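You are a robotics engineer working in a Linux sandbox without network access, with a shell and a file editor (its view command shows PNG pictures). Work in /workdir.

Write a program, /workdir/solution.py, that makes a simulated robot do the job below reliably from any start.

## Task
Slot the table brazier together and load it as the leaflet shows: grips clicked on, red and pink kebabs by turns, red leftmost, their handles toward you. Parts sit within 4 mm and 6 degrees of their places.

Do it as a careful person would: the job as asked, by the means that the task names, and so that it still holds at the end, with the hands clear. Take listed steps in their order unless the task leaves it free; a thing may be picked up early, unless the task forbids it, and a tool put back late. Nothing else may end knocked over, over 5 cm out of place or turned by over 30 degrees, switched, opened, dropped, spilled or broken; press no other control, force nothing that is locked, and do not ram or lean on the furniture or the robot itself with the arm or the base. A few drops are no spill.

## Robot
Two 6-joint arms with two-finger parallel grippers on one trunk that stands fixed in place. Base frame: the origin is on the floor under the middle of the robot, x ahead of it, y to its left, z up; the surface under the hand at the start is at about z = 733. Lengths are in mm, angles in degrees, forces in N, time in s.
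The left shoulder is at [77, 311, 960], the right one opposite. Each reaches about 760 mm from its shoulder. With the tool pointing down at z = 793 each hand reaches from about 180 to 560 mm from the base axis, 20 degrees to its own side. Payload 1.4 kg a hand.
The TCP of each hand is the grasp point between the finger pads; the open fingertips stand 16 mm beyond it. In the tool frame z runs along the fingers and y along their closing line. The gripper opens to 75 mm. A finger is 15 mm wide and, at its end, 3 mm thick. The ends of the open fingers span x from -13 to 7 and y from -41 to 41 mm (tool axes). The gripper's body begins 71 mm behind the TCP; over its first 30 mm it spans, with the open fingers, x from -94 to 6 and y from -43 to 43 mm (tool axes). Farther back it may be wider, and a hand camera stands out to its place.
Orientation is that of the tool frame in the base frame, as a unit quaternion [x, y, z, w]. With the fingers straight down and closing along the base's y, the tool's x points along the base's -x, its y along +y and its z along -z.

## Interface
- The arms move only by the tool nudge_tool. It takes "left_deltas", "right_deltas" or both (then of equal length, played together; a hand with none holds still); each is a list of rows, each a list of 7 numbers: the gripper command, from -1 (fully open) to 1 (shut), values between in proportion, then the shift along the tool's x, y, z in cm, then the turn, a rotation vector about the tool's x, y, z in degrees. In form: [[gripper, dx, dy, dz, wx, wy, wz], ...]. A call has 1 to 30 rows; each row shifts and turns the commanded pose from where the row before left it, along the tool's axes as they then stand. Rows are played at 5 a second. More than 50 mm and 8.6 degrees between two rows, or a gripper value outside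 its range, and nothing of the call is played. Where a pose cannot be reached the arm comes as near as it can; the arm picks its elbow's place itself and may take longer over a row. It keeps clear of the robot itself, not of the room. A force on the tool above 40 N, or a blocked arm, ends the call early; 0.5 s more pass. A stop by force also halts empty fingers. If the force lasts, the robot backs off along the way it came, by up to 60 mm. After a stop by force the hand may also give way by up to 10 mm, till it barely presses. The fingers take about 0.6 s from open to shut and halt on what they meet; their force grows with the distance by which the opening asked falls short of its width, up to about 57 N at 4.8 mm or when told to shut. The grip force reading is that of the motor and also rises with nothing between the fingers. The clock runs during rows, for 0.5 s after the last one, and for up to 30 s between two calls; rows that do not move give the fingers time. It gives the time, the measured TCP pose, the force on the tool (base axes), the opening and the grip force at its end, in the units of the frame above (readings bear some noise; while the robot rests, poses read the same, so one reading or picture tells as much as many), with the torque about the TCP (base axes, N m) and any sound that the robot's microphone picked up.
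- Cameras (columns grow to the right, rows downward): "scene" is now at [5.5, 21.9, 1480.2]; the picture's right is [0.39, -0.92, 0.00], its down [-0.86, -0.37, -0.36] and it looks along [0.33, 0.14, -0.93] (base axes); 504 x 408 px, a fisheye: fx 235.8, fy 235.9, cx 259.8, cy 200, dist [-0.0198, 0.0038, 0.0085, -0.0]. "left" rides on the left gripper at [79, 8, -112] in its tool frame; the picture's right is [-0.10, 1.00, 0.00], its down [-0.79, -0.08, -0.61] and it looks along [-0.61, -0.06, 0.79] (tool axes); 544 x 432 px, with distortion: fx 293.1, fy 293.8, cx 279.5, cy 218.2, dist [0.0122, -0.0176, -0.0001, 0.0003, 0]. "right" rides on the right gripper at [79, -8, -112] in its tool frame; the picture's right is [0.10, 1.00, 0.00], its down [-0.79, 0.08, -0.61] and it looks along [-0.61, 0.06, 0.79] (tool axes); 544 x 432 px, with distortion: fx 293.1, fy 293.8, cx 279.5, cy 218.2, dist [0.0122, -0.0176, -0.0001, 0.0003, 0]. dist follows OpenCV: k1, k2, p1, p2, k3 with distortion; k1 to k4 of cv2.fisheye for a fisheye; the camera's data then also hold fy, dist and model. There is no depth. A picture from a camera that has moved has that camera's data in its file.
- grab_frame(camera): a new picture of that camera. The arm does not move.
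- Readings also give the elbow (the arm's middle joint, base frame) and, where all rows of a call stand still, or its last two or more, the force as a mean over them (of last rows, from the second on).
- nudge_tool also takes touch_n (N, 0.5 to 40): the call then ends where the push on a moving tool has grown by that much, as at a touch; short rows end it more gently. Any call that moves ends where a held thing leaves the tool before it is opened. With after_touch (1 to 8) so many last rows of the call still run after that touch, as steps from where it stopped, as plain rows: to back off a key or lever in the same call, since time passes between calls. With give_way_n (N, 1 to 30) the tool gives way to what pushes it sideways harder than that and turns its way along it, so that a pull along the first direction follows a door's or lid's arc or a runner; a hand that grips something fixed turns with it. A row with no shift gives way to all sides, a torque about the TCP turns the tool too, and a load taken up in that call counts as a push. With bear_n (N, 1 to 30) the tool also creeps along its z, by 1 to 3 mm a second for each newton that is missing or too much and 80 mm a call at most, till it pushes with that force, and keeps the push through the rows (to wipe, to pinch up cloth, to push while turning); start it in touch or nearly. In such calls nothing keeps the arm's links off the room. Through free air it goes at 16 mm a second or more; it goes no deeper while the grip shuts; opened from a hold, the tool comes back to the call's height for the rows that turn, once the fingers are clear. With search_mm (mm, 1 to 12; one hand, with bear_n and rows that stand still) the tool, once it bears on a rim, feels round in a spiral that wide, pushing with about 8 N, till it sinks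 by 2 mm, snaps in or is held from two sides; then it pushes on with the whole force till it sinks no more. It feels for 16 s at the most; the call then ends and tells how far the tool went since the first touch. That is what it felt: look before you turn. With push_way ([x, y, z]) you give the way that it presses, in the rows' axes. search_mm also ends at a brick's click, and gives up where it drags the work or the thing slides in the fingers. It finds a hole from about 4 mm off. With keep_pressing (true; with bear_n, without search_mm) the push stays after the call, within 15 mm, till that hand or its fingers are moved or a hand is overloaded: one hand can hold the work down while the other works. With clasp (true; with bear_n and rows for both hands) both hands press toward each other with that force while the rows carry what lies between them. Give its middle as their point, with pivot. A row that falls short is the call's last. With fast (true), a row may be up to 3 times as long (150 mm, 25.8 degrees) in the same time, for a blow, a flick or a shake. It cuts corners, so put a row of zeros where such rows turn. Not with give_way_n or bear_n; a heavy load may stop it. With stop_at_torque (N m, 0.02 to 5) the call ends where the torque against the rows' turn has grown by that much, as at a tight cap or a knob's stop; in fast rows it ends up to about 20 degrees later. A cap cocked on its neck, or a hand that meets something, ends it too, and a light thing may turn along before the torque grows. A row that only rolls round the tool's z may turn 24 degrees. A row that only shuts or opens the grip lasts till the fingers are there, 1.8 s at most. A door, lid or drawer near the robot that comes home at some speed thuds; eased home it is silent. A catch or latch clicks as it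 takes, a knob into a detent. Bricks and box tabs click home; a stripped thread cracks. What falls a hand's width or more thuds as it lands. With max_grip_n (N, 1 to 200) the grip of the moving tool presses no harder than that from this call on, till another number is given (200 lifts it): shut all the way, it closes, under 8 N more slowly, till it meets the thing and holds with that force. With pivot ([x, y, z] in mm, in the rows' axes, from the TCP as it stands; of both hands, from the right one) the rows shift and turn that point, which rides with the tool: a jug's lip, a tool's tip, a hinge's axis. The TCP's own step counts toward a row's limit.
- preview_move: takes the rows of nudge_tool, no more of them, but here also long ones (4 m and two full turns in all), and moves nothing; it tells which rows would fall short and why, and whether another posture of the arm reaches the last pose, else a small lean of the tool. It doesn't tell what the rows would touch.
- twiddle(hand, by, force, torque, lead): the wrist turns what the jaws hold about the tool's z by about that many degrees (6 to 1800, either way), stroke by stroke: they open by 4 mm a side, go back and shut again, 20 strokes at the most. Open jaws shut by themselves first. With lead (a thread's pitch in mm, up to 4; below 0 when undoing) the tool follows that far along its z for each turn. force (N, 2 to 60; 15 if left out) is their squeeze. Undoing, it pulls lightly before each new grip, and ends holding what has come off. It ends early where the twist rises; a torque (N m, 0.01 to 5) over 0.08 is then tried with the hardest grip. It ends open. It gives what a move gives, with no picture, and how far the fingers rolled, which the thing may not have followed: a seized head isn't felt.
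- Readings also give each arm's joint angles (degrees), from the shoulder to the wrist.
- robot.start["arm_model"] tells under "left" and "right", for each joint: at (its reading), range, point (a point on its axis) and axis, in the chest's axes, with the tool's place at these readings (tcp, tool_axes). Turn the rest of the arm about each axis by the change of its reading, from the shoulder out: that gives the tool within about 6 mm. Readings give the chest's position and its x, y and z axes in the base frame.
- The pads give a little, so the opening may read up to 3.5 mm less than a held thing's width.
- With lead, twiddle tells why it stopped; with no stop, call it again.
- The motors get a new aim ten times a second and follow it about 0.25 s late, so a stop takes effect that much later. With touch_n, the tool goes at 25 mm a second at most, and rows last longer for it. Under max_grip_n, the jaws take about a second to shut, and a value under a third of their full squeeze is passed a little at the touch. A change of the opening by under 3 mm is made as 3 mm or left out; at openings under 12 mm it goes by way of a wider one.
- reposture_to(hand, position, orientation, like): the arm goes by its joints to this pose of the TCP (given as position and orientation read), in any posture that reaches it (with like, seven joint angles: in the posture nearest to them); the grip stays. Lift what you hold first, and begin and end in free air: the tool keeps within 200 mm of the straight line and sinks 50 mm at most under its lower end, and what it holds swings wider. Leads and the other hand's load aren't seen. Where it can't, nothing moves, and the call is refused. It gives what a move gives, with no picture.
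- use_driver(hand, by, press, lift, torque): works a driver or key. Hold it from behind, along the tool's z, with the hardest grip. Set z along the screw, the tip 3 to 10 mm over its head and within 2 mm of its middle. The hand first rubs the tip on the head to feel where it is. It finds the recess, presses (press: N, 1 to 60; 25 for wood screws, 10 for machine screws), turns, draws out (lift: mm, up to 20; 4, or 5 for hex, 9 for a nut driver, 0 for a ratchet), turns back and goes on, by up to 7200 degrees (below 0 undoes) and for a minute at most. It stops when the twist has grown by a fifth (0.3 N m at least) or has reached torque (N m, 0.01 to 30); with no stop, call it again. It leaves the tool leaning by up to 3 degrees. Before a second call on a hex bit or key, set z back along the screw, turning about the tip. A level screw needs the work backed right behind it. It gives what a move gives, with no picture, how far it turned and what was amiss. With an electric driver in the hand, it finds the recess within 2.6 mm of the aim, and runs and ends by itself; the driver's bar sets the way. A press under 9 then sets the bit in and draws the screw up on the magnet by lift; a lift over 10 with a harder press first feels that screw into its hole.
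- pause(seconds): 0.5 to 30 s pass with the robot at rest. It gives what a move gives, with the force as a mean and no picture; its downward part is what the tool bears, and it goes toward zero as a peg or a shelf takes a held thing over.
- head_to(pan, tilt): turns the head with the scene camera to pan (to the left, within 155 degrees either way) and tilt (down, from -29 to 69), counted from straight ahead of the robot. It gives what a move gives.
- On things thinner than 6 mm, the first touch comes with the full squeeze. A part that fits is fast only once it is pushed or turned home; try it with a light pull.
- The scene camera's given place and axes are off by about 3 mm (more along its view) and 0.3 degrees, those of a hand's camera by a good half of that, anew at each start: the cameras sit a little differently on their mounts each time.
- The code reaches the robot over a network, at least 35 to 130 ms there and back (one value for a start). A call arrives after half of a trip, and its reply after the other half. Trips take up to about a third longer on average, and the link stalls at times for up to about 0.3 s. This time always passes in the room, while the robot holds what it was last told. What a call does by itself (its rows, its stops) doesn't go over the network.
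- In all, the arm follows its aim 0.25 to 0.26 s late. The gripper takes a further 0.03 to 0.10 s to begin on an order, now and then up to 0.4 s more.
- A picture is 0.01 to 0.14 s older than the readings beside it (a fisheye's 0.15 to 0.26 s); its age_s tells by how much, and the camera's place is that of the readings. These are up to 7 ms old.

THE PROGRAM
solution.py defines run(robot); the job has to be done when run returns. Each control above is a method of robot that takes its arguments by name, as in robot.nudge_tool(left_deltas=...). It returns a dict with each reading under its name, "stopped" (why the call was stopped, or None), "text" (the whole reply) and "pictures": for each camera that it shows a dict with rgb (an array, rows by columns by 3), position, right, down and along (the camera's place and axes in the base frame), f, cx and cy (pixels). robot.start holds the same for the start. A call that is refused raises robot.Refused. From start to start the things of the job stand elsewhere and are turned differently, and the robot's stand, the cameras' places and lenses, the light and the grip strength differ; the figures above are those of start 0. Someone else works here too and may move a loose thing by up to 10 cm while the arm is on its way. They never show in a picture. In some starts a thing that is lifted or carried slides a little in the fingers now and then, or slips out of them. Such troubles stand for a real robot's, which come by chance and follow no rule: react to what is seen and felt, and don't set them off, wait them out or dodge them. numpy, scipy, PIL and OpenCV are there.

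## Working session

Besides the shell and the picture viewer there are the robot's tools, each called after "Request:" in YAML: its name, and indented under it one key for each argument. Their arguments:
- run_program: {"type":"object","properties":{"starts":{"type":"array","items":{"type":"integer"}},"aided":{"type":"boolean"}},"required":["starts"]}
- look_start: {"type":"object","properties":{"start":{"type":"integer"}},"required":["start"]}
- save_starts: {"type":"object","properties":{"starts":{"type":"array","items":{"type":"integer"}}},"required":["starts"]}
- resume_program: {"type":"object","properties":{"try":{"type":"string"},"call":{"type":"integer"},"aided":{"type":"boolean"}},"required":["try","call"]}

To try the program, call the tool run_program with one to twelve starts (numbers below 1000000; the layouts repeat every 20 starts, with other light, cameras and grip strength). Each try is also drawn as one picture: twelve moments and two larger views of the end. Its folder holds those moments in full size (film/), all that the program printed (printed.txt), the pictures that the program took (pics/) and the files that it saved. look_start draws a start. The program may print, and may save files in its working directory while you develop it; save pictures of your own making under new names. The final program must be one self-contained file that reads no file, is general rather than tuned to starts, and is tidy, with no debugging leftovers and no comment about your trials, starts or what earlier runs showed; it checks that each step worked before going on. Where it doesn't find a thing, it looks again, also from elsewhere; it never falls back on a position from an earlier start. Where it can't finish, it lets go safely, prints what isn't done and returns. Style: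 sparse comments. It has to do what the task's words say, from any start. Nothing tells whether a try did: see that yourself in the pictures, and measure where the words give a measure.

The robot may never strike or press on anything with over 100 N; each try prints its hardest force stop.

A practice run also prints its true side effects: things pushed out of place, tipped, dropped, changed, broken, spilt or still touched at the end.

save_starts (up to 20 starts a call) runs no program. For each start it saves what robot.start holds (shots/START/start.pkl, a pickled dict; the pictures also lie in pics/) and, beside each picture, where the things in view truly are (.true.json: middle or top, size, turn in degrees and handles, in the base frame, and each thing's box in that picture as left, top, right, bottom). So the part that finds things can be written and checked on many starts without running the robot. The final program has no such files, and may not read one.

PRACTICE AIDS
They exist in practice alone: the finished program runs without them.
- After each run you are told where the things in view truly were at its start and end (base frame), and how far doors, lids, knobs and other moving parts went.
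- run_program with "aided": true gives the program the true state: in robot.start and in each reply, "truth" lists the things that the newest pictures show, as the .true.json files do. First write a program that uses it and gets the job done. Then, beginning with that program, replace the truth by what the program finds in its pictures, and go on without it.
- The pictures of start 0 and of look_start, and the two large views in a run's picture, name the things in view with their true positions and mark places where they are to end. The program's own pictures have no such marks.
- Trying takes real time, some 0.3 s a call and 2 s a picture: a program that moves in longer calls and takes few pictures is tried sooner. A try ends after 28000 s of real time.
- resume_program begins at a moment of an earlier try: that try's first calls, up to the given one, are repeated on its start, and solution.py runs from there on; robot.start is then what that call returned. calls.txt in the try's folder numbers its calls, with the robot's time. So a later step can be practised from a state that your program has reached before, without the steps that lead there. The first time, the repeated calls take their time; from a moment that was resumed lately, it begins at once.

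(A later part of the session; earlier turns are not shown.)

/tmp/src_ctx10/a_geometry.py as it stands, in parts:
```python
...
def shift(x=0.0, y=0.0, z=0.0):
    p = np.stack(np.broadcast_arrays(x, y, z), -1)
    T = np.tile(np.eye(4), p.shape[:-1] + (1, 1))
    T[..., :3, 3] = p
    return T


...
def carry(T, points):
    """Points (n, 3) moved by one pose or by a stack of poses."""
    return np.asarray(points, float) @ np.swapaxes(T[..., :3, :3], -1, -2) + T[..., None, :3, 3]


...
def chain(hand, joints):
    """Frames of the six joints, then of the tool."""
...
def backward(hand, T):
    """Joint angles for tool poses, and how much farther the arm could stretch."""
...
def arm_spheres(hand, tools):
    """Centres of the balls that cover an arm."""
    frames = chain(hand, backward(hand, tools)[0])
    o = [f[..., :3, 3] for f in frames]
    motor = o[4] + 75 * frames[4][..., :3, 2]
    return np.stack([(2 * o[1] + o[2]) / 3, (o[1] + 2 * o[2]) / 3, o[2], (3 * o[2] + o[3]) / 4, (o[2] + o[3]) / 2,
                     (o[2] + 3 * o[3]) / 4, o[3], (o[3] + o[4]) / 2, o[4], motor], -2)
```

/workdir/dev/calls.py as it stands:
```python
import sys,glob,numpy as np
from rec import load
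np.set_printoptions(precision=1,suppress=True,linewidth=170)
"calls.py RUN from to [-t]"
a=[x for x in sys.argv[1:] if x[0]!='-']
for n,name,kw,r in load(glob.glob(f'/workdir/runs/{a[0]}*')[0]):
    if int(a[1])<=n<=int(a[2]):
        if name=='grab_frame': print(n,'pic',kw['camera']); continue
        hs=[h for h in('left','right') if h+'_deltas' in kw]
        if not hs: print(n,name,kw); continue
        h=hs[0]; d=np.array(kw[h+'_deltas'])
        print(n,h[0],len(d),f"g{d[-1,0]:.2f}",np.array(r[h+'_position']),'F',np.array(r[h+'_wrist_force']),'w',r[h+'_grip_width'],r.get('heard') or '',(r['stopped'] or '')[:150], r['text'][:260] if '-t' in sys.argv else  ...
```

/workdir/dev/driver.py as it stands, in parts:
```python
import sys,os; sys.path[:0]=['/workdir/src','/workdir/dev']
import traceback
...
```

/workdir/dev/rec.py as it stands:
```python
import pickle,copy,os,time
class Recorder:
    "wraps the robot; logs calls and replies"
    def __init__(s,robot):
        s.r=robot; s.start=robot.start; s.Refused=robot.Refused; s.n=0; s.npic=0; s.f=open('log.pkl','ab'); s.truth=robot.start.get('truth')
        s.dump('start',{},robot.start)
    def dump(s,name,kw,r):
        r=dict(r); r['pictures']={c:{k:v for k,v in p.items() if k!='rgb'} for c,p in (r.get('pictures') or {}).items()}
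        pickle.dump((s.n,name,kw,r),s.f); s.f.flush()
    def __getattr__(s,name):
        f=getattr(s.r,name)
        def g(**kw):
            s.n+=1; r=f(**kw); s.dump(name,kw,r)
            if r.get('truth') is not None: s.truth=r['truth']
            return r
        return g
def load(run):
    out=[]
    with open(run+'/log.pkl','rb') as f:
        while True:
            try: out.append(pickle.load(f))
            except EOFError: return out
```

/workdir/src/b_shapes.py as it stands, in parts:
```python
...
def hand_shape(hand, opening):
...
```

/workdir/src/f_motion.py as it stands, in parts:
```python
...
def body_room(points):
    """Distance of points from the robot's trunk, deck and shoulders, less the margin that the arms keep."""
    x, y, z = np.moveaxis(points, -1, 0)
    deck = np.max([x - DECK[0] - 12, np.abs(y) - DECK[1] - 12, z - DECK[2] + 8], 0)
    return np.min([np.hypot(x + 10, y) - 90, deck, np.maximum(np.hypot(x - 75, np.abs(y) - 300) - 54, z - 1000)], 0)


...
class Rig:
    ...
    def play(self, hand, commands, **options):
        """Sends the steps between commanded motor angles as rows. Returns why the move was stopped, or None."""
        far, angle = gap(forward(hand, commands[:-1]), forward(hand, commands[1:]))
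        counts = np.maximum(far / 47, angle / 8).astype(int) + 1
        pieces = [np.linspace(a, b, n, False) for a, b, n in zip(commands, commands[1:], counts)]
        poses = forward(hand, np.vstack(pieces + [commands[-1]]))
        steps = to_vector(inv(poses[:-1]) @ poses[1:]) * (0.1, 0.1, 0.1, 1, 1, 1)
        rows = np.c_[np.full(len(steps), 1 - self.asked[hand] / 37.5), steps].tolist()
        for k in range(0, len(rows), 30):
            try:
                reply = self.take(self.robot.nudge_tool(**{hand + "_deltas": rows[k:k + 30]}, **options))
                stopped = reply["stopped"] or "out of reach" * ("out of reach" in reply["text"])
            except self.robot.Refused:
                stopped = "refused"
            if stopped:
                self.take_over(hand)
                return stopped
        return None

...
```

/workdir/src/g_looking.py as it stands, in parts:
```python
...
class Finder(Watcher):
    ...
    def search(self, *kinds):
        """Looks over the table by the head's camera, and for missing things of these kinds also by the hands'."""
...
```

```bash
cd /workdir/dev; python3 lg.py 055_start219 | cut -c1-240 | grep -v "^fills\|  dip\|  blind\|  halt\|  mouth" | awk '/lost sight of briquette2/{f=1} f' | head -90
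```

```text
  !! f_motion.Lost: lost sight of briquette2 fetch:347 pick:94 seize:20 seize:77 confirm:39
CK 252 G clock 462 t=611
  choose ('left', 'briquette1') edge [0. 0. 5. 180. 0. 0.] 3.3
  at grasp [0.1 0.8 -0.3]
  closed 35.5 [0.2 -0.8 -0.4 0.1 0.4 0.1]
  in hand 35.5 [1.1 -0.1 -0. -0.5 0.1 -0. ]
CK 260 G clock 475 t=625
  put briquette1 left ('briquette', 0) [3.3 inf]
  down [0.5 0.2 9.5 0.1 0.2 -0.4] [-0.1 0.1 0.2]
  placed [0.1 0.6 -0.3 -0. -0.1 -0.4]
CK 274 Q1 clock 500 t=656
  choose ('left', 'briquette2') edge [-18.8 0. 3.8 169.1 0. -61.6] 7.0
  at grasp [0. -0. 0.]
  !! f_motion.Setback: missed briquette2 fetch:347 pick:94 seize:20 seize:90
CK 285 Q1 clock 523 t=677
  choose ('right', 'briquette2') edge [-20.3 0. 4.7 177.3 0. -31.3] 7.5
  at grasp [-0.2 0.1 0.4]
  closed 35.5 [0.1 -1.2 0. 0.1 -0.2 0.1]
  doubt {'right'} 0.48 0.84 True 0.25 [0.2 0.1 0.1 0. 0. 0. ]
  in hand 35.5 [-2.6 -0. 0.2 0.5 -0.1 0.1]
CK 293 Q1 clock 539 t=695
  put briquette2 right ('briquette', 1) [inf 3.6]
  down [0. 0.1 10.4 0.1 -0.2 0.1] [0. 0. -0.]
  placed [2. 0.4 -0.7 0.1 -0.2 -0. ]
CK 308 Q2 clock 562 t=731
  unsure grip1 []
  pocket grip1 [((0.32), (-0.03)), ((0.66), (0.74))]
  unsure grip2 [((0.32), (-0.03)), ((0.66), (0.74))]
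  unsure grip2 [((0.49), (0.0)), ((0.33), (-0.05))]
  pocket grip2 [((0.58), (0.0)), ((0.41), (0.46))]
  choose ('right', 'grip1') ends [0. 12.1 5.6 54.3 -54.3 77.6] 12.7
  at grasp [0. 0. 0.]
  !! f_motion.Setback: missed grip1 fetch:347 pick:94 seize:20 seize:90
CK 331 Q2 clock 608 t=783
  choose ('right', 'grip1') ends [0. 12.2 5.6 54.3 -54.3 77.6] 15.0
  !! f_motion.Setback: the move was stopped fetch:347 pick:94 seize:20 seize:76 go:265 travel:257
CK 339 Q2 clock 628 t=800
  choose ('right', 'grip1') ends [0. 12.2 5.6 54.3 -54.3 77.6] 16.0
  !! f_motion.Setback: the move was stopped fetch:347 pick:94 seize:20 seize:76 go:265 travel:257
CK 347 Q2 clock 647 t=818
  choose ('right', 'grip1') ends [0. 12.2 5.6 54.3 -54.3 77.6] 15.8
  at grasp [0. 0. 0.]
  !! f_motion.Setback: missed grip1 fetch:347 pick:94 seize:20 seize:90
CK 359 Q2 clock 671 t=839
  choose ('right', 'grip1') ends [0. 12.2 5.6 54.3 -54.3 77.6] 17.8
  !! f_motion.Setback: the move was stopped fetch:347 pick:94 seize:20 seize:76 go:265 travel:257
CK 367 Q2 clock 691 t=858
  choose ('right', 'grip1') ends [0. 12.2 5.6 54.3 -54.3 77.6] 18.2
  at grasp [-0. -0. 0.]
  !! f_motion.Setback: missed grip1 fetch:347 pick:94 seize:20 seize:90
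CK 379 Q2 clock 715 t=882
  choose ('right', 'grip1') ends [0. 12.2 5.6 54.3 -54.3 77.6] 19.2
  at grasp [0. 0. 0.]
  !! f_motion.Setback: missed grip1 fetch:347 pick:94 seize:20 seize:90
CK 392 Q2 clock 739 t=904
  choose ('right', 'grip2') flat [-1.7 0. 20.7 177.3 0. 31.3] 24.8
  at grasp [0. 0.3 0.6]
  closed 12.4 [-0. -0.6 0.2 -0. -0.1 -0.1]
  in hand 12.4 [-0.5 0.1 0.2 -0.1 -0.4 0.1]
CK 400 Q2 clock 750 t=916
  put grip2 right ('grip', 0) [inf inf]
  relay [255. -48.2 732.6 -0. -0. -108.8] [1.9 3.1 2. 1.9 1.6 1.8 1.7 1.7] 0.7701691500930665
CK 409 Q2 clock 769 t=947
  choose ('left', 'grip2') flat [-1.7 0. 20.7 0. 160. 0. ] 1.2
  at grasp [0.4 -0.6 0.1]
  closed 12.4 [1.5 -0.5 -0.4 0.3 -0. 0.1]
  in hand 12.4 [0.9 0. -0.4 0.1 0.1 0. ]
CK 419 Q2 clock 788 t=966
  put grip2 left ('grip', 0) [inf 0.5]
  down [0.6 0.1 -0.8 0.1 0.1 -0.1] [0.6 0.1 2.2]
  press 6 [486.6 162.4 871.7 -2.1 160.4 0.7] [0.6 0.1 2.2] [3.7, -1.9, 6.2]
  press 12 [486.9 162.2 871.5 -1.8 160.2 0.5] [0.2 -0.1 1. ] [-5.3, 1.9, 9.3]
  press 18 [487.3 162.8 871.3 -2. 160. 0.3] [-0.1 0.5 -0.1] [-1.2, 0.6, 15.8]
  press 0.0 [483.6 162.2 866.9 -1.7 161.1 0.7] [-1.7 -0.1 -1.8] [0.9, -0.1, 19.7]
  placed [-0. 0.1 -0.3 -0.1 -0.3 -0.1]
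CK 437 g2 clock 815 t=1017
  choose ('right', 'grip1') ends [0. 11.9 5.7 54.3 -54.3 77.6] 23.3
  at grasp [0. 0. 0.]
  !! f_motion.Setback: missed grip1 fetch:347 pick:94 seize:20 seize:90
CK 451 g2 clock 844 t=1042
  choose ('left', 'grip1') ends [0. 12.2 5.6 54.3 54.3 -77.6] 17.0
  at grasp [0.5 -0.9 -0.8]
  closed 59.2 [1.5 1.4 -1.4 -0.1 0.3 0.1]
  in hand 59.2 [0.4 -0. -1.8 -0. 0.3 0. ]
CK 459 g2 clock 858 t=1057
  put grip1 left ('grip', 1) [inf inf]
  taking [-0.8 0.3 -0.2]
  closed 12.4 [-0.5 0. -0.1 0.1 -0.2 -0. ]
CK 474 g2 clock 882 t=1098
  put grip1 right ('grip', 1) [inf 0.6]
```

```bash
cd /workdir/dev; python3 calls.py 055_start219 320 360 | cut -c1-300; python3 calls.py 055_start219 274 282 | cut -c1-300
```

```text
320 r 1 g-1.00 [ 313.  -313.5  816.9] F [ 0.5  0.6 -0.2] w 75.0   
321 r 18 g-1.00 [ 291.9 -189.2  789.1] F [-0.6  0.4  1.4] w 75.0   
322 pic right
323 r 2 g-1.00 [ 291.1 -189.6  787.2] F [1.5 1.  0.1] w 75.0   
324 r 3 g-1.00 [ 290.9 -189.6  783.2] F [-0.8 -2.1  2.4] w 75.0   
325 r 2 g-1.00 [ 292.1 -188.9  784.5] F [ 0.7  0.1 -2.1] w 75.0   
326 r 2 g-1.00 [ 291.7 -188.5  787.4] F [ 0.3  0.5 -3.4] w 75.0   
327 r 8 g-1.00 [ 292.1 -189.2  836.9] F [-0.7  0.  -1.8] w 75.0   
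328 r 30 g-1.00 [ 167.8 -394.7 1001.2] F [ 1.3  0.2 -0.9] w 75.0   
329 r 2 g-1.00 [ 165.8 -394.7 1004. ] F [-1.2  1.6 -1.9] w 75.0   
330 head_to {'pan': 0, 'tilt': 58}
331 pic scene
332 r 1 g-1.00 [ 165.8 -394.8 1004.1] F [-0.4  1.  -2.3] w 75.0   
333 r 30 g-1.00 [ 291.9 -194.   787. ] F [-0.3  0.5  2.5] w 75.0   
334 r 2 g-1.00 [ 291.5 -193.7  786.7] F [-1.5  0.8 -0.7] w 75.0   
335 r 8 g-1.00 [ 292.7 -193.8  838. ] F [ 1.   1.2 -2.3] w 75.0   
336 r 30 g-1.00 [ 164.9 -395.4 1002.2] F [ 1.8 -0.5  0.2] w 75.0   
337 r 1 g-1.00 [ 164.8 -395.6 1002.2] F [ 1.5  0.5 -0.2] w 75.0   
338 head_to {'pan': 0, 'tilt': 58}
339 pic scene
340 r 1 g-1.00 [ 164.8 -395.6 1002.3] F [ 2.  -0.2 -0.6] w 75.0   
341 r 30 g-1.00 [ 291.  -194.2  786.1] F [-1.7 -1.2  2.2] w 75.0   
342 r 2 g-1.00 [ 291.4 -193.2  785.5] F [ 0.1 -0.1  1.6] w 75.0   
343 r 8 g-1.00 [ 291.6 -192.8  836.3] F [ 0.  -0.1 -2.1] w 75.0   
344 r 30 g-1.00 [ 165.6 -395.2 1003.4] F [-1.2  0.6 -1.8] w 75.0   
345 r 1 g-1.00 [ 165.6 -395.3 1003.4] F [-0.7  1.  -2.8] w 75.0   
346 head_to {'pan': 0, 'tilt': 58}
347 pic scene
348 r 1 g-1.00 [ 165.7 -395.3 1003.5] F [-0.1  1.4 -1.3] w 75.0   
349 r 30 g-1.00 [ 293.  -194.8  788. ] F [0.  1.2 1.7] w 75.0   
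350 r 2 g-1.00 [ 291.1 -190.3  786.4] F [1.1 1.2 1.8] w 75.0   
351 pic right
352 r 3 g-1.00 [ 291.1 -190.5  782.4] F [0.9 1.  1.3] w 75.0   
353 r 2 g-1.00 [ 291.8 -188.3  783.2] F [ 0.7 -1.2 -1.2] w 75.0   
354 r 2 g-1.00 [ 292.1 -188.8  786.7] F [ 1.7  2.3 -4.1] w 75.0   
355 r 8 g-1.00 [ 292.7 -188.9  836.4] F [ 0.1 -0.5 -2.2] w 75.0   
356 r 30 g-1.00 [ 166.8 -395.1  999.6] F [ 0.6  0.1 -1.2] w 75.0   
357 r 2 g-1.00 [ 164.1 -394.3 1002.4] F [ 1.9  0.8 -1.7] w 75.0   
358 head_to {'pan': 0, 'tilt': 58}
359 pic scene
360 r 1 g-1.00 [ 164.1 -394.3 1002.5] F [ 0.   0.4 -0.8] w 75.0   
274 pic right
275 r 24 g0.36 [ 165.5 -394.1 1003.2] F [0.2 0.3 0.5] w 23.7   
276 l 1 g-0.60 [487.1 100.8 857.9] F [ 1.4  0.2 -1.5] w 60.5   
277 l 19 g-0.60 [321.9 151.4 796.6] F [-0.4  0.1  2.1] w 60.5   
278 pic left
279 l 6 g-0.60 [321.5 152.2 791.7] F [-0.2 -0.3  4.2] w 60.5   
280 l 2 g-0.60 [321.5 152.2 791.7] F [-0.9  0.3  3.1] w 60.5   
281 l 2 g-0.60 [321.4 152.2 791.7] F [-1.2  0.4  1.9] w 60.5   
282 l 9 g-0.60 [322.  152.6 841.7] F [ 0.1 -1.2 -3.4] w 60.5   
```

```bash
cd /workdir/dev; python3 - <<'EOF'
from rec import load
L=load('/workdir/runs/055_start219')
for n,name,kw,r in L:
    if n in (279,280,281,324,325,333): print(n,r['stopped'],'|',r['text'][:900],'\n')
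EOF
cat calls.py; sed -n 95,160p ../src/a_geometry.py
```

```text
279 None | clock: 513.3
left_position: [321.5, 152.2, 791.7]
left_orientation: [0.04, 0.934, -0.009, 0.356]
left_wrist_force: [-0.2, -0.3, 4.2]
left_torque: [0.12, 0.08, 0.02]
left_grip_width: 60.5
left_gripper_force: 0.2
left_joint angles: [38.0, 8.6, 0.0, 154.2, -19.2, 112.0, 25.8]
left_elbow: [107.2, 263.0, 1221.1]
left hand out of reach, approached as far as the arm can: row 2 (row 2: the arm would meet the robot's body; short by 7.0 mm and 0.0 degrees)
right_position: [165.4, -394.0, 1003.1]
right_orientation: [0.359, 0.931, -0.024, 0.058]
right_wrist_force: [-0.7, 0.3, 0.3]
right_torque: [0.02, -0.02, 0.07]
right_grip_width: 23.7
right_gripper_force: 0.0
right_joint angles: [-41.6, -25.3, 0.0, 118.0, 80.1, 90.2, 0.5]
right_elbow: [-9.2, -238.0, 1198.9]
left joints allow a turn about the tool's z of: [150.0, 0.0]
chest position: [0.1, -0.1, 960.0]
chest axes: [[1.0, 0.0, 0.0], [0.0, 1.0, 0.0], 

280 None | clock: 514.3
left_position: [321.5, 152.2, 791.7]
left_orientation: [0.04, 0.934, -0.009, 0.356]
left_wrist_force: [-0.9, 0.3, 3.1]
left_torque: [0.06, 0.03, -0.04]
left_grip_width: 60.5
left_gripper_force: 0.2
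left_joint angles: [38.0, 8.6, 0.0, 154.2, -19.2, 112.0, 25.9]
left_elbow: [107.2, 263.0, 1221.1]
right_position: [165.4, -394.0, 1003.1]
right_orientation: [0.359, 0.931, -0.024, 0.058]
right_wrist_force: [0.6, -1.0, -0.4]
right_torque: [0.03, -0.02, 0.07]
right_grip_width: 23.7
right_gripper_force: 0.1
right_joint angles: [-41.6, -25.3, 0.0, 118.0, 80.1, 90.2, 0.5]
right_elbow: [-9.2, -238.0, 1198.9]
left joints allow a turn about the tool's z of: [150.0, 0.0]
chest position: [0.1, -0.1, 960.0]
chest axes: [[1.0, 0.0, 0.0], [0.0, 1.0, 0.0], [0.0, 0.0, 1.0]]
head pan, tilt: [0.0, 58.1] 

281 None | clock: 515.2
left_position: [321.4, 152.2, 791.7]
left_orientation: [0.04, 0.934, -0.009, 0.356]
left_wrist_force: [-1.2, 0.4, 1.9]
left_torque: [0.08, 0.04, -0.03]
left_grip_width: 60.5
left_gripper_force: 0.1
left_joint angles: [38.0, 8.6, 0.0, 154.2, -19.2, 112.0, 25.9]
left_elbow: [107.2, 263.0, 1221.1]
left hand out of reach, approached as far as the arm can: row 1 (row 1: the arm would meet the robot's body; short by 5.0 mm and 0.0 degrees)
right_position: [165.4, -394.0, 1003.1]
right_orientation: [0.359, 0.931, -0.024, 0.058]
right_wrist_force: [-0.8, -0.4, 0.2]
right_torque: [0.03, 0.0, 0.04]
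right_grip_width: 23.7
right_gripper_force: 0.1
right_joint angles: [-41.6, -25.3, 0.0, 118.0, 80.1, 90.2, 0.5]
right_elbow: [-9.2, -238.0, 1198.9]
left joints allow a turn about the tool's z of: [150.0, 0.0]
chest position: [0.1, -0.1, 960.0]
chest axes: [[1.0, 0.0, 0.0], [0.0, 1.0, 0.0],  

324 None | clock: 594.4
left_position: [140.4, 417.1, 1001.5]
left_orientation: [-0.468, 0.882, 0.027, 0.057]
left_wrist_force: [-0.2, 0.3, -1.0]
left_torque: [0.03, -0.01, 0.0]
left_grip_width: 60.5
left_gripper_force: 0.0
left_joint angles: [-55.9, -25.2, 0.0, 118.4, 79.6, 89.7, 0.0]
left_elbow: [8.3, 222.9, 1199.1]
right_position: [290.9, -189.6, 783.2]
right_orientation: [0.962, -0.209, 0.174, 0.016]
right_wrist_force: [-0.8, -2.1, 2.4]
right_torque: [-0.01, 0.03, -0.01]
right_grip_width: 75.0
right_gripper_force: 0.0
right_joint angles: [46.3, 10.7, 0.0, 154.8, 5.2, 108.0, -110.8]
right_elbow: [108.1, -250.0, 1219.0]
right hand out of reach, approached as far as the arm can: row 1 (row 1: the arm would meet the robot's body; short by 7.0 mm and 0.0 degrees)
right joints allow a turn about the tool's z of: [0.0, 0.0]
chest position: [0.1, -0.1, 960.0]
chest axes: [[1.0, 0.0, 0.0], [0.0, 1.0, 0. 

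325 None | clock: 595.4
left_position: [140.4, 417.1, 1001.5]
left_orientation: [-0.468, 0.882, 0.027, 0.057]
left_wrist_force: [0.1, 0.2, -0.7]
left_torque: [0.0, 0.03, -0.04]
left_grip_width: 60.5
left_gripper_force: 0.1
left_joint angles: [-55.9, -25.2, 0.0, 118.4, 79.6, 89.7, 0.0]
left_elbow: [8.3, 222.9, 1199.1]
right_position: [292.1, -188.9, 784.5]
right_orientation: [0.962, -0.207, 0.178, 0.012]
right_wrist_force: [0.7, 0.1, -2.1]
right_torque: [0.0, 0.0, -0.05]
right_grip_width: 75.0
right_gripper_force: 0.1
right_joint angles: [46.2, 10.3, 0.0, 155.0, 4.7, 108.0, -111.1]
right_elbow: [107.0, -250.9, 1220.1]
right joints allow a turn about the tool's z of: [0.0, 0.0]
chest position: [0.1, -0.1, 960.0]
chest axes: [[1.0, 0.0, 0.0], [0.0, 1.0, 0.0], [0.0, 0.0, 1.0]]
head pan, tilt: [0.0, 58.1] 

333 None | clock: 615.8
left_position: [140.3, 417.0, 1001.5]
left_orientation: [-0.468, 0.882, 0.027, 0.057]
left_wrist_force: [0.9, 0.1, 0.1]
left_torque: [0.03, -0.02, -0.01]
left_grip_width: 60.5
left_gripper_force: 0.0
left_joint angles: [-55.9, -25.2, 0.0, 118.4, 79.6, 89.7, 0.0]
left_elbow: [8.3, 222.9, 1199.1]
right_position: [291.9, -194.0, 787.0]
right_orientation: [0.959, -0.229, 0.169, 0.014]
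right_wrist_force: [-0.3, 0.5, 2.5]
right_torque: [-0.02, 0.03, -0.04]
right_grip_width: 75.0
right_gripper_force: 0.0
right_joint angles: [45.0, 9.3, 0.0, 154.3, 7.3, 107.4, -109.5]
right_elbow: [103.9, -256.0, 1220.0]
right joints allow a turn about the tool's z of: [240.0, 0.0]
chest position: [0.1, -0.1, 960.0]
chest axes: [[1.0, 0.0, 0.0], [0.0, 1.0, 0.0], [0.0, 0.0, 1.0]]
head pan, tilt: [0.0, 58.1] 

import sys,glob,numpy as np
from rec import load
np.set_printoptions(precision=1,suppress=True,linewidth=170)
"calls.py RUN from to [-t]"
a=[x for x in sys.argv[1:] if x[0]!='-']
for n,name,kw,r in load(glob.glob(f'/workdir/runs/{a[0]}*')[0]):
    if int(a[1])<=n<=int(a[2]):
        if name=='grab_frame': print(n,'pic',kw['camera']); continue
        hs=[h for h in('left','right') if h+'_deltas' in kw]
        if not hs: print(n,name,kw); continue
        h=hs[0]; d=np.array(kw[h+'_deltas'])
        print(n,h[0],len(d),f"g{d[-1,0]:.2f}",np.array(r[h+'_position']),'F',np.array(r[h+'_wrist_force']),'w',r[h+'_grip_width'],r.get('heard') or '',(r['stopped'] or '')[:150], r['text'][:260] if '-t' in sys.argv else '')


def wrap(degrees, period=360):
    return (degrees + period / 2) % period - period / 2


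def grid(*values):
    return [g.ravel() for g in np.meshgrid(*values, indexing="ij")]


# ---------------------------------------------------------------- arm

LIMITS = np.array([[-148, -88, -80, -88, -88, -118], [148, 118, 85, 88, 88, 118]], float)
UPPER_ARM, FOREARM, WRIST, HAND = 264.0, (245.0, 60.0), 74.0, (44.0, 166.3)
LINKS = [("z", None), ("y", shift(20)), ("y", shift(z=UPPER_ARM)), ("y", shift(FOREARM[0], 0, FOREARM[1])),
         ("z", shift(WRIST)), ("x", shift())]
FLANGE = turn("y", 90) @ shift(HAND[0], 0, HAND[1])
DOWN = turn("y", 180)


def shoulder(hand):
    return np.array([60.0, 300.0 * SIDE[hand], 960.0])


def chain(hand, joints):
    """Frames of the six joints, then of the tool."""
    T, frames = shift(*shoulder(hand)), []
    for k, (axis, link) in enumerate(LINKS):
        T = (T if link is None else T @ link) @ turn(axis, joints[..., k])
        frames.append(T)
    return frames + [T @ FLANGE]


def forward(hand, joints):
    return chain(hand, joints)[-1]


def backward(hand, T):
    """Joint angles for tool poses, and how much farther the arm could stretch."""
    F = T @ inv(FLANGE)
    w = F[..., :3, 3] - shoulder(hand)
    pan = np.arctan2(w[..., 1], w[..., 0]) / DEG
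    M = turn("z", -pan) @ F
    pitch = np.arctan2(-M[..., 2, 0], M[..., 0, 0])
    r = np.hypot(w[..., 0], w[..., 1]) - 20 - WRIST * np.cos(pitch)
    z = w[..., 2] + WRIST * np.sin(pitch)
    fore = np.hypot(*FOREARM)
    cosine = (r * r + z * z - UPPER_ARM ** 2 - fore ** 2) / (2 * UPPER_ARM * fore)
    bend = np.arccos(np.clip(cosine, -1, 1))
    lift = np.arctan2(r, z) - np.arctan2(fore * np.sin(bend), UPPER_ARM + fore * np.cos(bend))
    elbow = bend - np.arctan2(*FOREARM)
    joints = np.stack([pan * DEG, lift, elbow, pitch - lift - elbow, np.arcsin(np.clip(M[..., 1, 0], -1, 1)),
                       np.arctan2(-M[..., 1, 2], M[..., 1, 1])], -1) / DEG
    return joints, UPPER_ARM + fore - np.hypot(r, z)


ARM_RADII = np.array([55, 55, 55, 50, 48, 45, 42, 40, 38, 36])


def arm_spheres(hand, tools):
    """Centres of the balls that cover an arm."""
    frames = chain(hand, backward(hand, tools)[0])
    o = [f[..., :3, 3] for f in frames]
    motor = o[4] + 75 * frames[4][..., :3, 2]
    return np.stack([(2 * o[1] + o[2]) / 3, (o[1] + 2 * o[2]) / 3, o[2], (3 * o[2] + o[3]) / 4, (o[2] + o[3]) / 2,
                     (o[2] + 3 * o[3]) / 4, o[3], (o[3] + o[4]) / 2, o[4], motor], -2)
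```

```bash
cd /workdir/dev; cat > t69.py <<'EOF'
import sys,glob,os,re,pickle; sys.path[:0]=['/workdir/src']
from rec import load
from j_job import *
np.set_printoptions(precision=1,suppress=True,linewidth=190)
ev=[];ok=[]
for run in sorted(glob.glob('/workdir/runs/0[2345]*')):
    try: L=load(run)
    except Exception: continue
    for n,name,kw,r in L:
        if name!='nudge_tool': continue
        for h in HANDS:
            if h+'_deltas' in kw:
                T=shift(*r[h+'_position']); T[:3,:3]=Rotation.from_quat(r[h+'_orientation']).as_matrix()
                m=re.search(h+r" hand out of reach.*",r['text'])
                if m: ev.append((os.path.basename(run),n,h,T,m.group(0)[50:],r[h+'_grip_width']))
                else: ok.append((os.path.basename(run),n,h,T,'',r[h+'_grip_width']))
pickle.dump((ev,ok),open('/tmp/reach.pk','wb'))
for run,n,h,T,txt,w in ev:
    J=backward(h,T)[0]; F=chain(h,J)
    print(run,n,h[0],'J',J,'tcp',T[:3,3],'wrist',F[3][:3,3],F[4][:3,3],re.sub(r'.*?\(','',txt,1)[:70])
print(len(ok))
EOF
timeout 560 python3 t69.py | cut -c1-260
```

```text
025_start0 11 l J [ -3.2 -36.6  47.1  53.1  -1.8  -2. ] tcp [241.3 282.9 952. ] wrist [ 174.1  293.6 1186.6] [ 207.   291.7 1120.3] row 8: the arm would meet the robot's body; short by 7.0 mm and 2.0 de
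028_start27 335 r J [ 51.6  21.   58.1 -32.1 -17.4  19.5] tcp [306.3 -46.9 775.7] wrist [ 196.6 -127.7  977.3] [227.9 -88.1 923.2] row 4: the arm would meet the robot's body; short by 3.0 mm and 0.0 de
028_start27 336 r J [ 51.6  21.   58.1 -32.2 -17.5  19.5] tcp [306.2 -46.9 775.6] wrist [ 196.5 -127.7  977.2] [227.8 -88.1 923.1] row 2: the arm would meet the robot's body; short by 5.0 mm and 0.0 de
043_start56 265 l J [ 54.6 -24.5  23.4  76.8   4.9   6.1] tcp [ 143.8  450.1 1022.2] wrist [ 149.4  425.7 1264.9] [ 160.   440.6 1193.2] row 4: joint 4 at its end (1 is at the shoulder); short by 8.0 mm and 
053_start67 366 r J [  68.4   41.8   10.6   35.3   -7.6 -112.5] tcp [272.1  67.  766.7] wrist [204.5  65.4 999.3] [205.6  68.2 925.4] row 1: the arm would meet the robot's body; short by 3.0 mm and 0.0 de
055_start219 279 l J [-37.9   8.6  64.2 -19.3  21.9 -25.8] tcp [321.5 152.2 791.7] wrist [ 209.2  183.7 1004.6] [243.8 156.7 945.1] row 2: the arm would meet the robot's body; short by 7.0 mm and 0.0 de
055_start219 281 l J [-37.9   8.6  64.3 -19.3  21.9 -25.8] tcp [321.4 152.2 791.7] wrist [ 209.1  183.8 1004.7] [243.7 156.7 945.1] row 1: the arm would meet the robot's body; short by 5.0 mm and 0.0 de
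055_start219 324 r J [  46.3   10.7   64.7    5.4  -18.  -110.7] tcp [ 290.9 -189.6  783.2] wrist [ 190.6 -163.5  997.4] [ 198.8 -154.9  924.3] row 1: the arm would meet the robot's body; short by 7.0 mm and 0.0 de
055_start219 334 r J [  45.4    9.6   64.4    7.   -17.9 -109.8] tcp [ 291.5 -193.7  786.7] wrist [ 192.8 -165.1 1001.3] [ 200.8 -156.9  928.2] row 1: the arm would meet the robot's body; short by 4.0 mm and 2.0 de
055_start219 342 r J [  45.5    9.9   64.4    6.6  -17.7 -109.8] tcp [ 291.4 -193.2  785.5] wrist [ 192.8 -165.  1000.3] [ 200.9 -156.8  927.2] row 1: the arm would meet the robot's body; short by 4.0 mm and 2.0 de
055_start219 352 r J [  46.    10.8   65.1    4.6  -17.9 -110.8] tcp [ 291.1 -190.5  782.4] wrist [ 190.2 -165.1  996.4] [ 198.7 -156.2  923.4] row 1: the arm would meet the robot's body; short by 6.0 mm and 0.0 de
055_start219 362 r J [  45.6    9.4   64.3    7.3  -17.6 -109.5] tcp [ 290.9 -192.4  787. ] wrist [ 192.7 -164.5 1002.1] [ 200.7 -156.3  929. ] row 1: the arm would meet the robot's body; short by 3.0 mm and 2.0 de
055_start219 372 r J [  46.1   12.1   65.     3.6  -18.  -111. ] tcp [ 291.6 -190.2  778.9] wrist [ 190.8 -164.3  992.8] [ 199.2 -155.6  919.8] row 2: the arm would meet the robot's body; short by 10.0 mm and 0.0 d
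055_start219 385 r J [  46.2   11.1   65.1    4.3  -17.9 -111. ] tcp [ 291.1 -189.2  781.7] wrist [ 189.9 -164.6  995.6] [ 198.4 -155.6  922.7] row 1: the arm would meet the robot's body; short by 4.0 mm and 0.0 de
055_start219 444 r J [  46.1    9.8   64.8    5.7  -17.8 -110.8] tcp [ 291.4 -189.2  785.8] wrist [ 190.2 -164.5  999.8] [ 198.8 -155.6  926.8] row 1: the arm would meet the robot's body; short by 10.0 mm and 0.0 d
21599/workdir/dev/t69.py:20: DeprecationWarning: 'count' is passed as positional argument
  print(run,n,h[0],'J',J,'tcp',T[:3,3],'wrist',F[3][:3,3],F[4][:3,3],re.sub(r'.*?\(','',txt,1)[:70])
```

```bash
cd /workdir; sed -n '/^def hand_shape/,/^SHAPES/p' src/b_shapes.py | head -50
```

```text
def hand_shape(hand, opening):
    s = Shape()
    for a in (1, -1):
        def moved(points):
            return (np.array(points, float) + (0, opening / 2, 0)) * (1, a, 1)
        s.solid(moved([(x, y, z) for z, thick, back in ((16, 3, -5.5), (-10, 6.5, -33))
                       for x in (6.5, back) for y in (0, thick)]), DARK)
        s.solid(moved([(x, y, z) for z, thick, back in ((-10, 6.5, -33), (-53, 23, -80))
                       for x in (6.5, back) for y in (0, thick)]), DARK)
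        s.solid(moved(list(itertools.product((-94, 6.5), (-35 if a == SIDE[hand] else 2, 23), (-70, -53)))), DARK)
        for p, q in zip(FINGER_OUTER, FINGER_OUTER[1:]):
            s.line(*moved([p, q]), ((1, 0, 0), (0, a, 0.2)), DARK)
        for p, q in zip(FINGER_BACK, FINGER_BACK[1:]):
            s.line(*moved([p, q]), ((0, -a, 0), (-0.7, 0, 0.7)), DARK)
    s.block((-94, 10), (-43, 43), (-82, -68), DARK)
    s.block((-94, -73), (-20, 20), (-103, -82), DARK)
    s.solid([(x, y, z) for x, y in circle(31, 8, -44) for z in (-195, -82)], DARK)
    s.body = len(s.solids)
    s.block((73, 99), (8 * SIDE[hand] - 13, 8 * SIDE[hand] + 13), (-132, -106), DARK)
    s.block((-15, 73), (-8, 8), (-145, -125), DARK)
    return s.finish(10)
```

```bash
cd /workdir/dev; cat > t70.py <<'EOF'
import sys,pickle; sys.path[:0]=['/workdir/src']
from j_job import *
np.set_printoptions(precision=1,suppress=True,linewidth=190)
ev,ok=pickle.load(open('/tmp/reach.pk','rb'))
def feats(h,T,w=30):
    J=backward(h,T)[0]; own=arm_spheres(h,T); sh=hand_shape(h,30)
    P=carry(T,sh.corners); b=body_room(P); k=b.argmin()
    return J,b[k],sh.corners[k],P[k],body_room(own)-ARM_RADII
for run,n,h,T,txt,w in ev:
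    if 'body' in txt:
        J,b,c,P,o=feats(h,T); print(run,n,h[0],'J3',round(J[2],1),'hand',round(b,1),c,P,'arm',o[3:],'cam',carry(T,[(86,0,-119)])[0])
for h in HANDS:
    Ts=np.array([e[3] for e in ok if e[2]==h]); J=backward(h,Ts)[0]; E=[e for e in ok if e[2]==h]
    print(h,np.percentile(J[:,2],[50,90,99,99.9,100]))
    seen=set()
    for k in np.argsort(-J[:,2])[:150]:
        if E[k][0] in seen: continue
        seen.add(E[k][0]); j,b,c,P,o=feats(h,Ts[k]); print('  ok',E[k][0],E[k][1],j,'hand',round(b,1),'arm',o[5:],Ts[k][:3,3])
EOF
python3 t70.py | cut -c1-250
```

```text
025_start0 11 l J3 47.1 hand 1.9 [  99.   21. -106.] [ 106.5  311.4 1001.9] arm [125.5 131.2 137.9 144.6 113.5  82.3 117.8] cam [ 111.5  291.  1020.2]
028_start27 335 r J3 58.1 hand -7.1 [  99.    5. -132.] [ 156.9 -113.8  796.9] arm [99.2 56.3 85.6 48.3 23.2 25.9 62. ] cam [ 175.6 -110.3  797.1]
028_start27 336 r J3 58.1 hand -7.2 [  99.    5. -132.] [ 156.8 -113.8  796.8] arm [99.1 56.4 85.6 48.2 23.1 25.8 61.9] cam [ 175.5 -110.3  797. ]
053_start67 366 r J3 10.6 hand 0.6 [ -94.  -20. -103.] [164.6  86.7 855.5] arm [35.6 42.2 62.4 70.3 35.3  3.6 33.2] cam [340.9  69.6 896.4]
055_start219 279 l J3 64.2 hand -4.1 [  99.   -5. -132.] [159.9 159.9 824.3] arm [116.9  64.8  46.2  75.6  47.9  41.8  91.4] cam [178.6 163.5 823.3]
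055_start219 281 l J3 64.3 hand -4.2 [  99.   -5. -132.] [159.8 159.9 824.3] arm [116.9  64.8  46.1  75.7  47.9  41.7  91.3] cam [178.5 163.5 823.3]
055_start219 324 r J3 64.7 hand 2.4 [-94.  43. -82.] [ 166.4 -183.   826.3] arm [113.9  60.4  50.1  68.4  33.8  -0.7  50. ] cam [ 325.1 -211.4  924.3]
055_start219 334 r J3 64.4 hand 3.3 [-94.  43. -82.] [ 167.3 -183.7  830.2] arm [115.5  62.8  48.8  72.3  37.7   3.2  52.8] cam [ 325.5 -217.   927.6]
055_start219 342 r J3 64.4 hand 3.3 [-94.  43. -82.] [ 167.3 -183.4  829.2] arm [115.1  62.2  49.3  71.3  36.8   2.2  52.9] cam [ 325.6 -216.8  926.3]
055_start219 352 r J3 65.1 hand 2.4 [-94.  43. -82.] [ 166.4 -184.   825.2] arm [113.6  59.8  49.   67.4  32.9  -1.6  50. ] cam [ 324.9 -212.9  923.5]
055_start219 362 r J3 64.3 hand 2.9 [-94.  43. -82.] [ 166.9 -182.6  830.9] arm [115.8  63.2  48.9  73.1  38.5   4.   52.6] cam [ 325.3 -216.4  927.7]
055_start219 372 r J3 65.0 hand 3.0 [-94.  43. -82.] [ 167.  -183.9  821.7] arm [111.8  57.5  51.2  63.8  29.3  -2.8  50.6] cam [ 325.6 -211.8  920.1]
055_start219 385 r J3 65.1 hand 2.4 [-94.  43. -82.] [ 166.4 -183.5  824.4] arm [113.2  59.4  49.4  66.6  32.2  -2.3  49.6] cam [ 325.  -211.5  922.8]
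055_start219 444 r J3 64.8 hand 2.7 [-94.  43. -82.] [ 166.7 -182.9  828.5] arm [115.   62.   48.2  70.8  36.3   1.8  50.1] cam [ 325.1 -212.1  926.9]
left [-4.  31.  57.  66.4 68.6]
  ok 053_start67 291 [ -9.5   5.1  68.6  14.3   0.9 110.4] hand 6.8 arm [ 24.4  59.   40.6  27.9 103.8] [257.8 311.4 765.6]
  ok 054_start63 107 [  5.1  -3.9  68.4 -52.6 -71.3 -78.6] hand 66.0 arm [ 32.   50.7  88.9  91.2 144.5] [ 318.8  151.  1002. ]
  ok 028_start27 251 [ -2.1   5.5  67.2  11.1  10.1 -61.9] hand -4.2 arm [ 28.9  64.5  43.   41.3 117.8] [240.7 284.4 761.4]
  ok 046_start50 223 [  2.7  20.1  66.5   9.2 -21.9 -76.4] hand 15.6 arm [ 52.7  39.1  37.4  35.7 112.3] [218.4 205.7 756.7]
  ok 054_start72 105 [-67.8  -4.9  66.3 -35.8  37.5  83.6] hand 36.0 arm [38.2 65.  55.3 51.2 53. ] [309.6  48.8 954.6]
  ok 055_start212 334 [-54.4 -36.6  65.8  -8.9  34.2 -62.4] hand 60.9 arm [ 76.7  63.   52.2  74.8 105.5] [ 294.6   77.3 1005. ]
  ok 055_start216 414 [ 10.2  -8.5  65.5  -4.9 -63.6  91.1] hand 81.9 arm [ 46.4  54.   78.7  64.8 125. ] [358.8 222.4 900.7]
  ok 055_start219 126 [-41.2 -31.5  64.9   4.5  -8.8  99. ] hand 67.6 arm [ 76.7  58.5  44.   75.1 123.1] [310.1 104.  955.5]
  ok 052_start107 267 [-37.3  10.3  63.8   8.8  -7.5  56.3] hand 11.3 arm [50.2 71.6 36.9 18.2 79.5] [226.6 191.7 755.8]
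  ok 044_start57 508 [-32.5 -14.8  63.1 -17.7 -16.4  44.1] hand 105.7 arm [ 63.1  51.9  85.8 109.9 159.7] [348.2  95.6 922.2]
  ok 042_start23 487 [-28.  -19.8  62.8 -11.7 -21.7  57.6] hand 103.7 arm [ 70.9  43.1  75.1 108.6 149.6] [352.2 114.3 938.9]
  ok 055_start214 289 [-56.1 -13.2  62.7 -25.4  41.9 -73.9] hand 43.8 arm [ 61.5  60.5  95.6  98.3 105.3] [329.8  40.5 966.3]
  ok 055_start217 82 [-12.8   3.2  62.5 -42.4 -57.7  31.6] hand 110.2 arm [ 37.8  79.7  83.4 109.9 141.7] [366.1  99.  918.6]
  ok 022_start19 217 [-33.2  -5.1  61.9 -21.8 -11.9  66.9] hand 92.9 arm [ 48.9  72.7 102.7  83.4 146.9] [373.9 100.7 896.1]
  ok 044_start21 533 [-24.6  -7.8  61.5 -10.2 -30.7 104.4] hand 75.8 arm [ 55.1  67.9  96.7  83.6 139.9] [365.3 106.9 903. ]
  ok 055_start215 229 [ 7.2 10.7 60.7 -5.  -1.2  7.9] hand 10.4 arm [ 56.4  77.3  73.1  89.8 160. ] [317.9 335.4 768.6]
  ok 044_start35 215 [ 6.6 10.9 60.6 -5.1 -1.   7.2] hand 11.1 arm [ 56.9  76.9  73.8  90.5 160.8] [318.6 332.5 768.1]
  ok 046_start79 334 [-41.3 -11.7  60.6 -24.6  -9.8 -60.3] hand 58.2 arm [ 64.6  65.8 101.4 117.8 170. ] [298.1   3.3 958.2]
  ok 054_start69 283 [ -2.   -7.1  60.6 -37.2 -67.9 -90.8] hand 91.4 arm [ 56.2  70.3 107.8 115.2 168.3] [ 327.4  119.9 1034.7]
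  ok 023_start19 305 [-18.6  -4.1  60.5 -27.6 -36.7  44.1] hand 114.0 arm [ 50.2  76.6 107.7  96.5 159.6] [386.  111.1 916.2]
  ok 055_start218 494 [ -2.8 -25.   60.5  -1.  -36.8 -14.6] hand 48.1 arm [ 84.3  64.   64.3  96.9 141.2] [338.5 177.7 957.6]
  ok 052_start109 380 [-41.2   4.2  59.7 -49.6   0.8 -65.4] hand 39.4 arm [ 50.5  93.8  93.6  86.5 161.2] [358.2 -11.7 952.6]
  ok 052_start105 449 [-22.5 -39.9  58.9   7.8  -9.2 -58.5] hand 92.7 arm [100.4  97.7  83.   68.4 137.3] [ 311.6  126.9 1014.6]
  ok 044_start76 128 [-63.6 -14.8  58.8  -2.5  30.6  89.7] hand 42.5 arm [75.  68.5 70.1 68.5 73.9] [310.5  71.2 959.1]
  ok 046_start66 121 [ 10.7  19.1  58.6 -62.3 -53.2 -94.4] hand 108.0 arm [ 75.7  67.4 104.5 141.6 163.1] [435.  208.5 949.6]
  ok 043_start78 402 [  4.1 -22.4  58.4  16.2 -49.3  93.8] hand 90.1 arm [ 87.4  66.5  66.5  91.2 152.4] [353.6 223.6 939.8]
  ok 055_start213 107 [-30.6  10.8  58.2 -50.1 -58.   99.2] hand 85.0 arm [ 65.5  82.9  72.9 101.8 135.8] [347.6  -6.8 953.9]
  ok 055_start210 217 [-17.9  15.2  58.1  14.4 -21.7  78.6] hand 49.8 arm [ 71.8  68.3  63.9  67.4 140.7] [261.1 212.7 752.7]
  ok 044_start30 212 [-17.1  15.4  58.1  14.2 -22.   78.9] hand 51.5 arm [ 72.1  67.8  65.   68.4 142. ] [262.2 214.3 752.3]
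  ok 040_start29 28 [ 15.1 -38.3  57.7  23.6  -8.7  80.8] hand 89.5 arm [103.6 100.5  77.3  55.  111. ] [327.3 390.7 970.4]
  ok 054_start61 403 [-16.9  17.8  57.  -10.7   8.  -16.8] hand 27.7 arm [ 79.1  67.3  84.7 102.1 168.7] [340.3 225.7 755.8]
  ok 053_start76 209 [10.1 14.3 56.5 -1.2 -1.   3.6] hand 16.8 arm [ 74.5  75.2  87.8 102.5 173.7] [321.1 346.7 763.7]
  ok 035_start36 221 [10.5 14.5 56.1 -0.5 -1.2  4. ] hand 17.0 arm [ 76.   75.4  88.9 103.3 174.6] [320.6 348.1 763.5]
right [ 1.  35.6 59.  66.3 73.4]
  ok 054_start61 268 [  23.3   23.7   73.4  -56.    36.9 -103.7] hand 53.2 arm [35.4 22.3 24.5 52.1 99.3] [ 344.4 -106.3  806.4]
  ok 054_start63 98 [ 22.6   9.1  69.5 -77.   42.1  97.5] hand 85.4 arm [ 29.5  59.3  64.3  82.4 141.3] [316.2 -37.6 993.4]
  ok 055_start213 257 [ 44.1 -11.5  68.3 -28.4 -22.7  94.7] hand 62.9 arm [ 44.5  45.4  79.8  86.1 152. ] [341.  -60.8 933.1]
  ok 055_start210 117 [ 13.8 -25.2  66.2   0.2  32.6  59.7] hand 63.0 arm [ 67.2  41.3  51.2  81.  132.5] [ 286.1 -119.   939. ]
  ok 046_start79 325 [  46.5   16.1   65.1   -0.4  -18.1 -110.4] hand 2.6 arm [56.8 51.7 17.2 -3.1 49.9] [ 291.2 -188.6  766.7]
  ok 055_start219 386 [  46.2   11.    65.1    4.3  -17.9 -111. ] hand 2.3 arm [49.3 66.6 32.2 -2.3 49.5] [ 291.  -189.2  781.7]
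  ok 035_start36 179 [ 24.2  -8.6  64.8 -20.   38.8 -55.4] hand 89.2 arm [ 48.5  57.1  88.9  82.3 144.9] [333.9 -93.4 897.3]
  ok 035_start22 112 [ 59.5 -17.9  64.7 -13.8  -6.  -69.1] hand 59.2 arm [63.  47.2 80.1 84.9 88.8] [282.3 -37.7 932.5]
  ok 040_start29 215 [ 45.  -16.1  64.4 -15.4 -11.5  81.5] hand 61.2 arm [ 61.4  48.5  81.4 105.3 152.1] [305.7 -40.4 931.6]
  ok 043_start56 149 [ 15.2  -6.8  64.1 -61.   56.  -54.3] hand 135.0 arm [ 46.9  61.2 100.1 128.3 136.2] [ 385.7  -89.5 1035.6]
  ok 055_start212 288 [ 27.7 -12.2  64.  -21.9  12.9  68.9] hand 61.7 arm [ 56.4  53.6  87.7 100.6 161.1] [335.3 -68.3 935.5]
  ok 055_start216 344 [  6.2  11.9  61.7   6.6 -16.6  69.4] hand 39.5 arm [ 55.4  71.2  62.1  70.3 145.8] [ 287.  -283.6  756. ]
  ok 046_start73 151 [ 45.1 -13.1  61.4 -11.4  14.2 -40.4] hand 60.5 arm [ 65.   61.7  93.3 104.9 157.2] [291.8 -48.6 902.2]
  ok 044_start30 121 [ 46.9 -13.5  61.3 -16.4  21.9 -46.5] hand 60.4 arm [ 65.7  61.4  94.9 111.8 148.4] [280.1 -17.7 924.3]
  ok 028_start27 321 [ 8.7 15.2 61.3 16.3  1.  94.4] hand 42.8 arm [ 62.   61.5  56.5  56.7 132.8] [ 246.9 -224.1  751.1]
  ok 044_start76 353 [  6.   12.   61.2   7.2 -16.6  69.1] hand 41.2 arm [ 57.2  72.3  64.4  72.6 148.1] [ 288.7 -284.   757. ]
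  ok 022_start19 236 [  1.7  11.8  60.6  17.2 -19.9  93.6] hand 58.4 arm [ 58.6  74.   61.6  63.8 140.8] [ 270.2 -309.   757.7]
  ok 044_start35 168 [ 50.3   8.1  60.5 -37.9  -5.4 -74.6] hand 64.9 arm [ 58.   86.2  69.2  52.3 118.8] [359.3 -30.  884.7]
  ok 042_start23 137 [ 49.2 -14.2  60.5 -12.4  -2.6 -33.9] hand 64.1 arm [ 69.2  62.4  95.1 114.1 138.8] [310.4 -59.  916.9]
  ok 046_start45 133 [ 43.8 -11.   59.7 -12.2  10.3 -29.7] hand 66.4 arm [ 65.9  69.9 101.6 106.  166.1] [305.3 -52.9 900.8]
  ok 052_start102 306 [-33.5  13.7  59.4  15.1  -9.5  74.5] hand 33.1 arm [ 67.7  70.5  35.5  35.9 100.4] [ 240.4 -402.1  754.2]
  ok 052_start109 424 [ -7.5  13.2  59.1   1.8   9.3 -26.5] hand 7.3 arm [ 65.2  73.   76.4  88.5 162. ] [ 299.6 -323.9  759.2]
  ok 046_start50 489 [  7.3  25.3  59.  -43.2  -9.7  11.5] hand 98.2 arm [ 82.   69.1  98.8 128.4 179.3] [ 428.3 -271.9  770.9]
  ok 043_start34 117 [ 26.2   0.3  59.  -30.1  26.6  17.7] hand 54.3 arm [ 44.1  88.8  99.1  93.9 150.6] [351.3 -60.5 902. ]
  ok 044_start21 391 [14.7 12.9 59.  -1.2 -2.3 -0.4] hand 4.8 arm [ 65.5  74.1  73.2  87.  157.5] [ 303.8 -243.3  761.9]
  ok 054_start64 228 [ 47.3  -0.7  58.8 -22.6  10.1 -39.6] hand 72.9 arm [ 46.7  91.4  99.1  79.6 142.7] [313.1 -23.1 879.1]
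  ok 055_start215 365 [  6.8  16.5  58.7  20.7 -28.7 100.5] hand 55.0 arm [ 71.7  68.2  66.4  64.6 140.7] [ 262.5 -318.1  751.3]
  ok 052_start107 362 [ 35.2  17.1  58.5  16.9   1.  -62.4] hand 16.8 arm [76.  61.1 31.8 32.5 95.7] [ 232.7 -222.1  750.2]
  ok 031_start27 353 [ 35.4  17.7  58.4  16.3   1.3 -62.3] hand 16.6 arm [77.  59.  31.8 32.5 95.6] [ 232.5 -220.6  747.9]
  ok 053_start67 472 [ 35.3  17.2  58.1  16.9   1.3 -62.6] hand 18.1 arm [77.2 61.5 33.1 33.9 97.1] [ 234.4 -219.6  750.3]
  ok 042_start40 131 [ 55.  -10.7  57.7 -16.3 -10.1 -31.2] hand 60.8 arm [ 70.7  77.8  99.5 104.9 116.4] [310.8 -31.6 929.4]
  ok 043_start78 254 [ 17.8 -18.9  57.7  -9.7  19.3  44.3] hand 63.9 arm [ 84.8  61.1  87.1 121.4 159.9] [ 358.4 -115.6  968.2]
```

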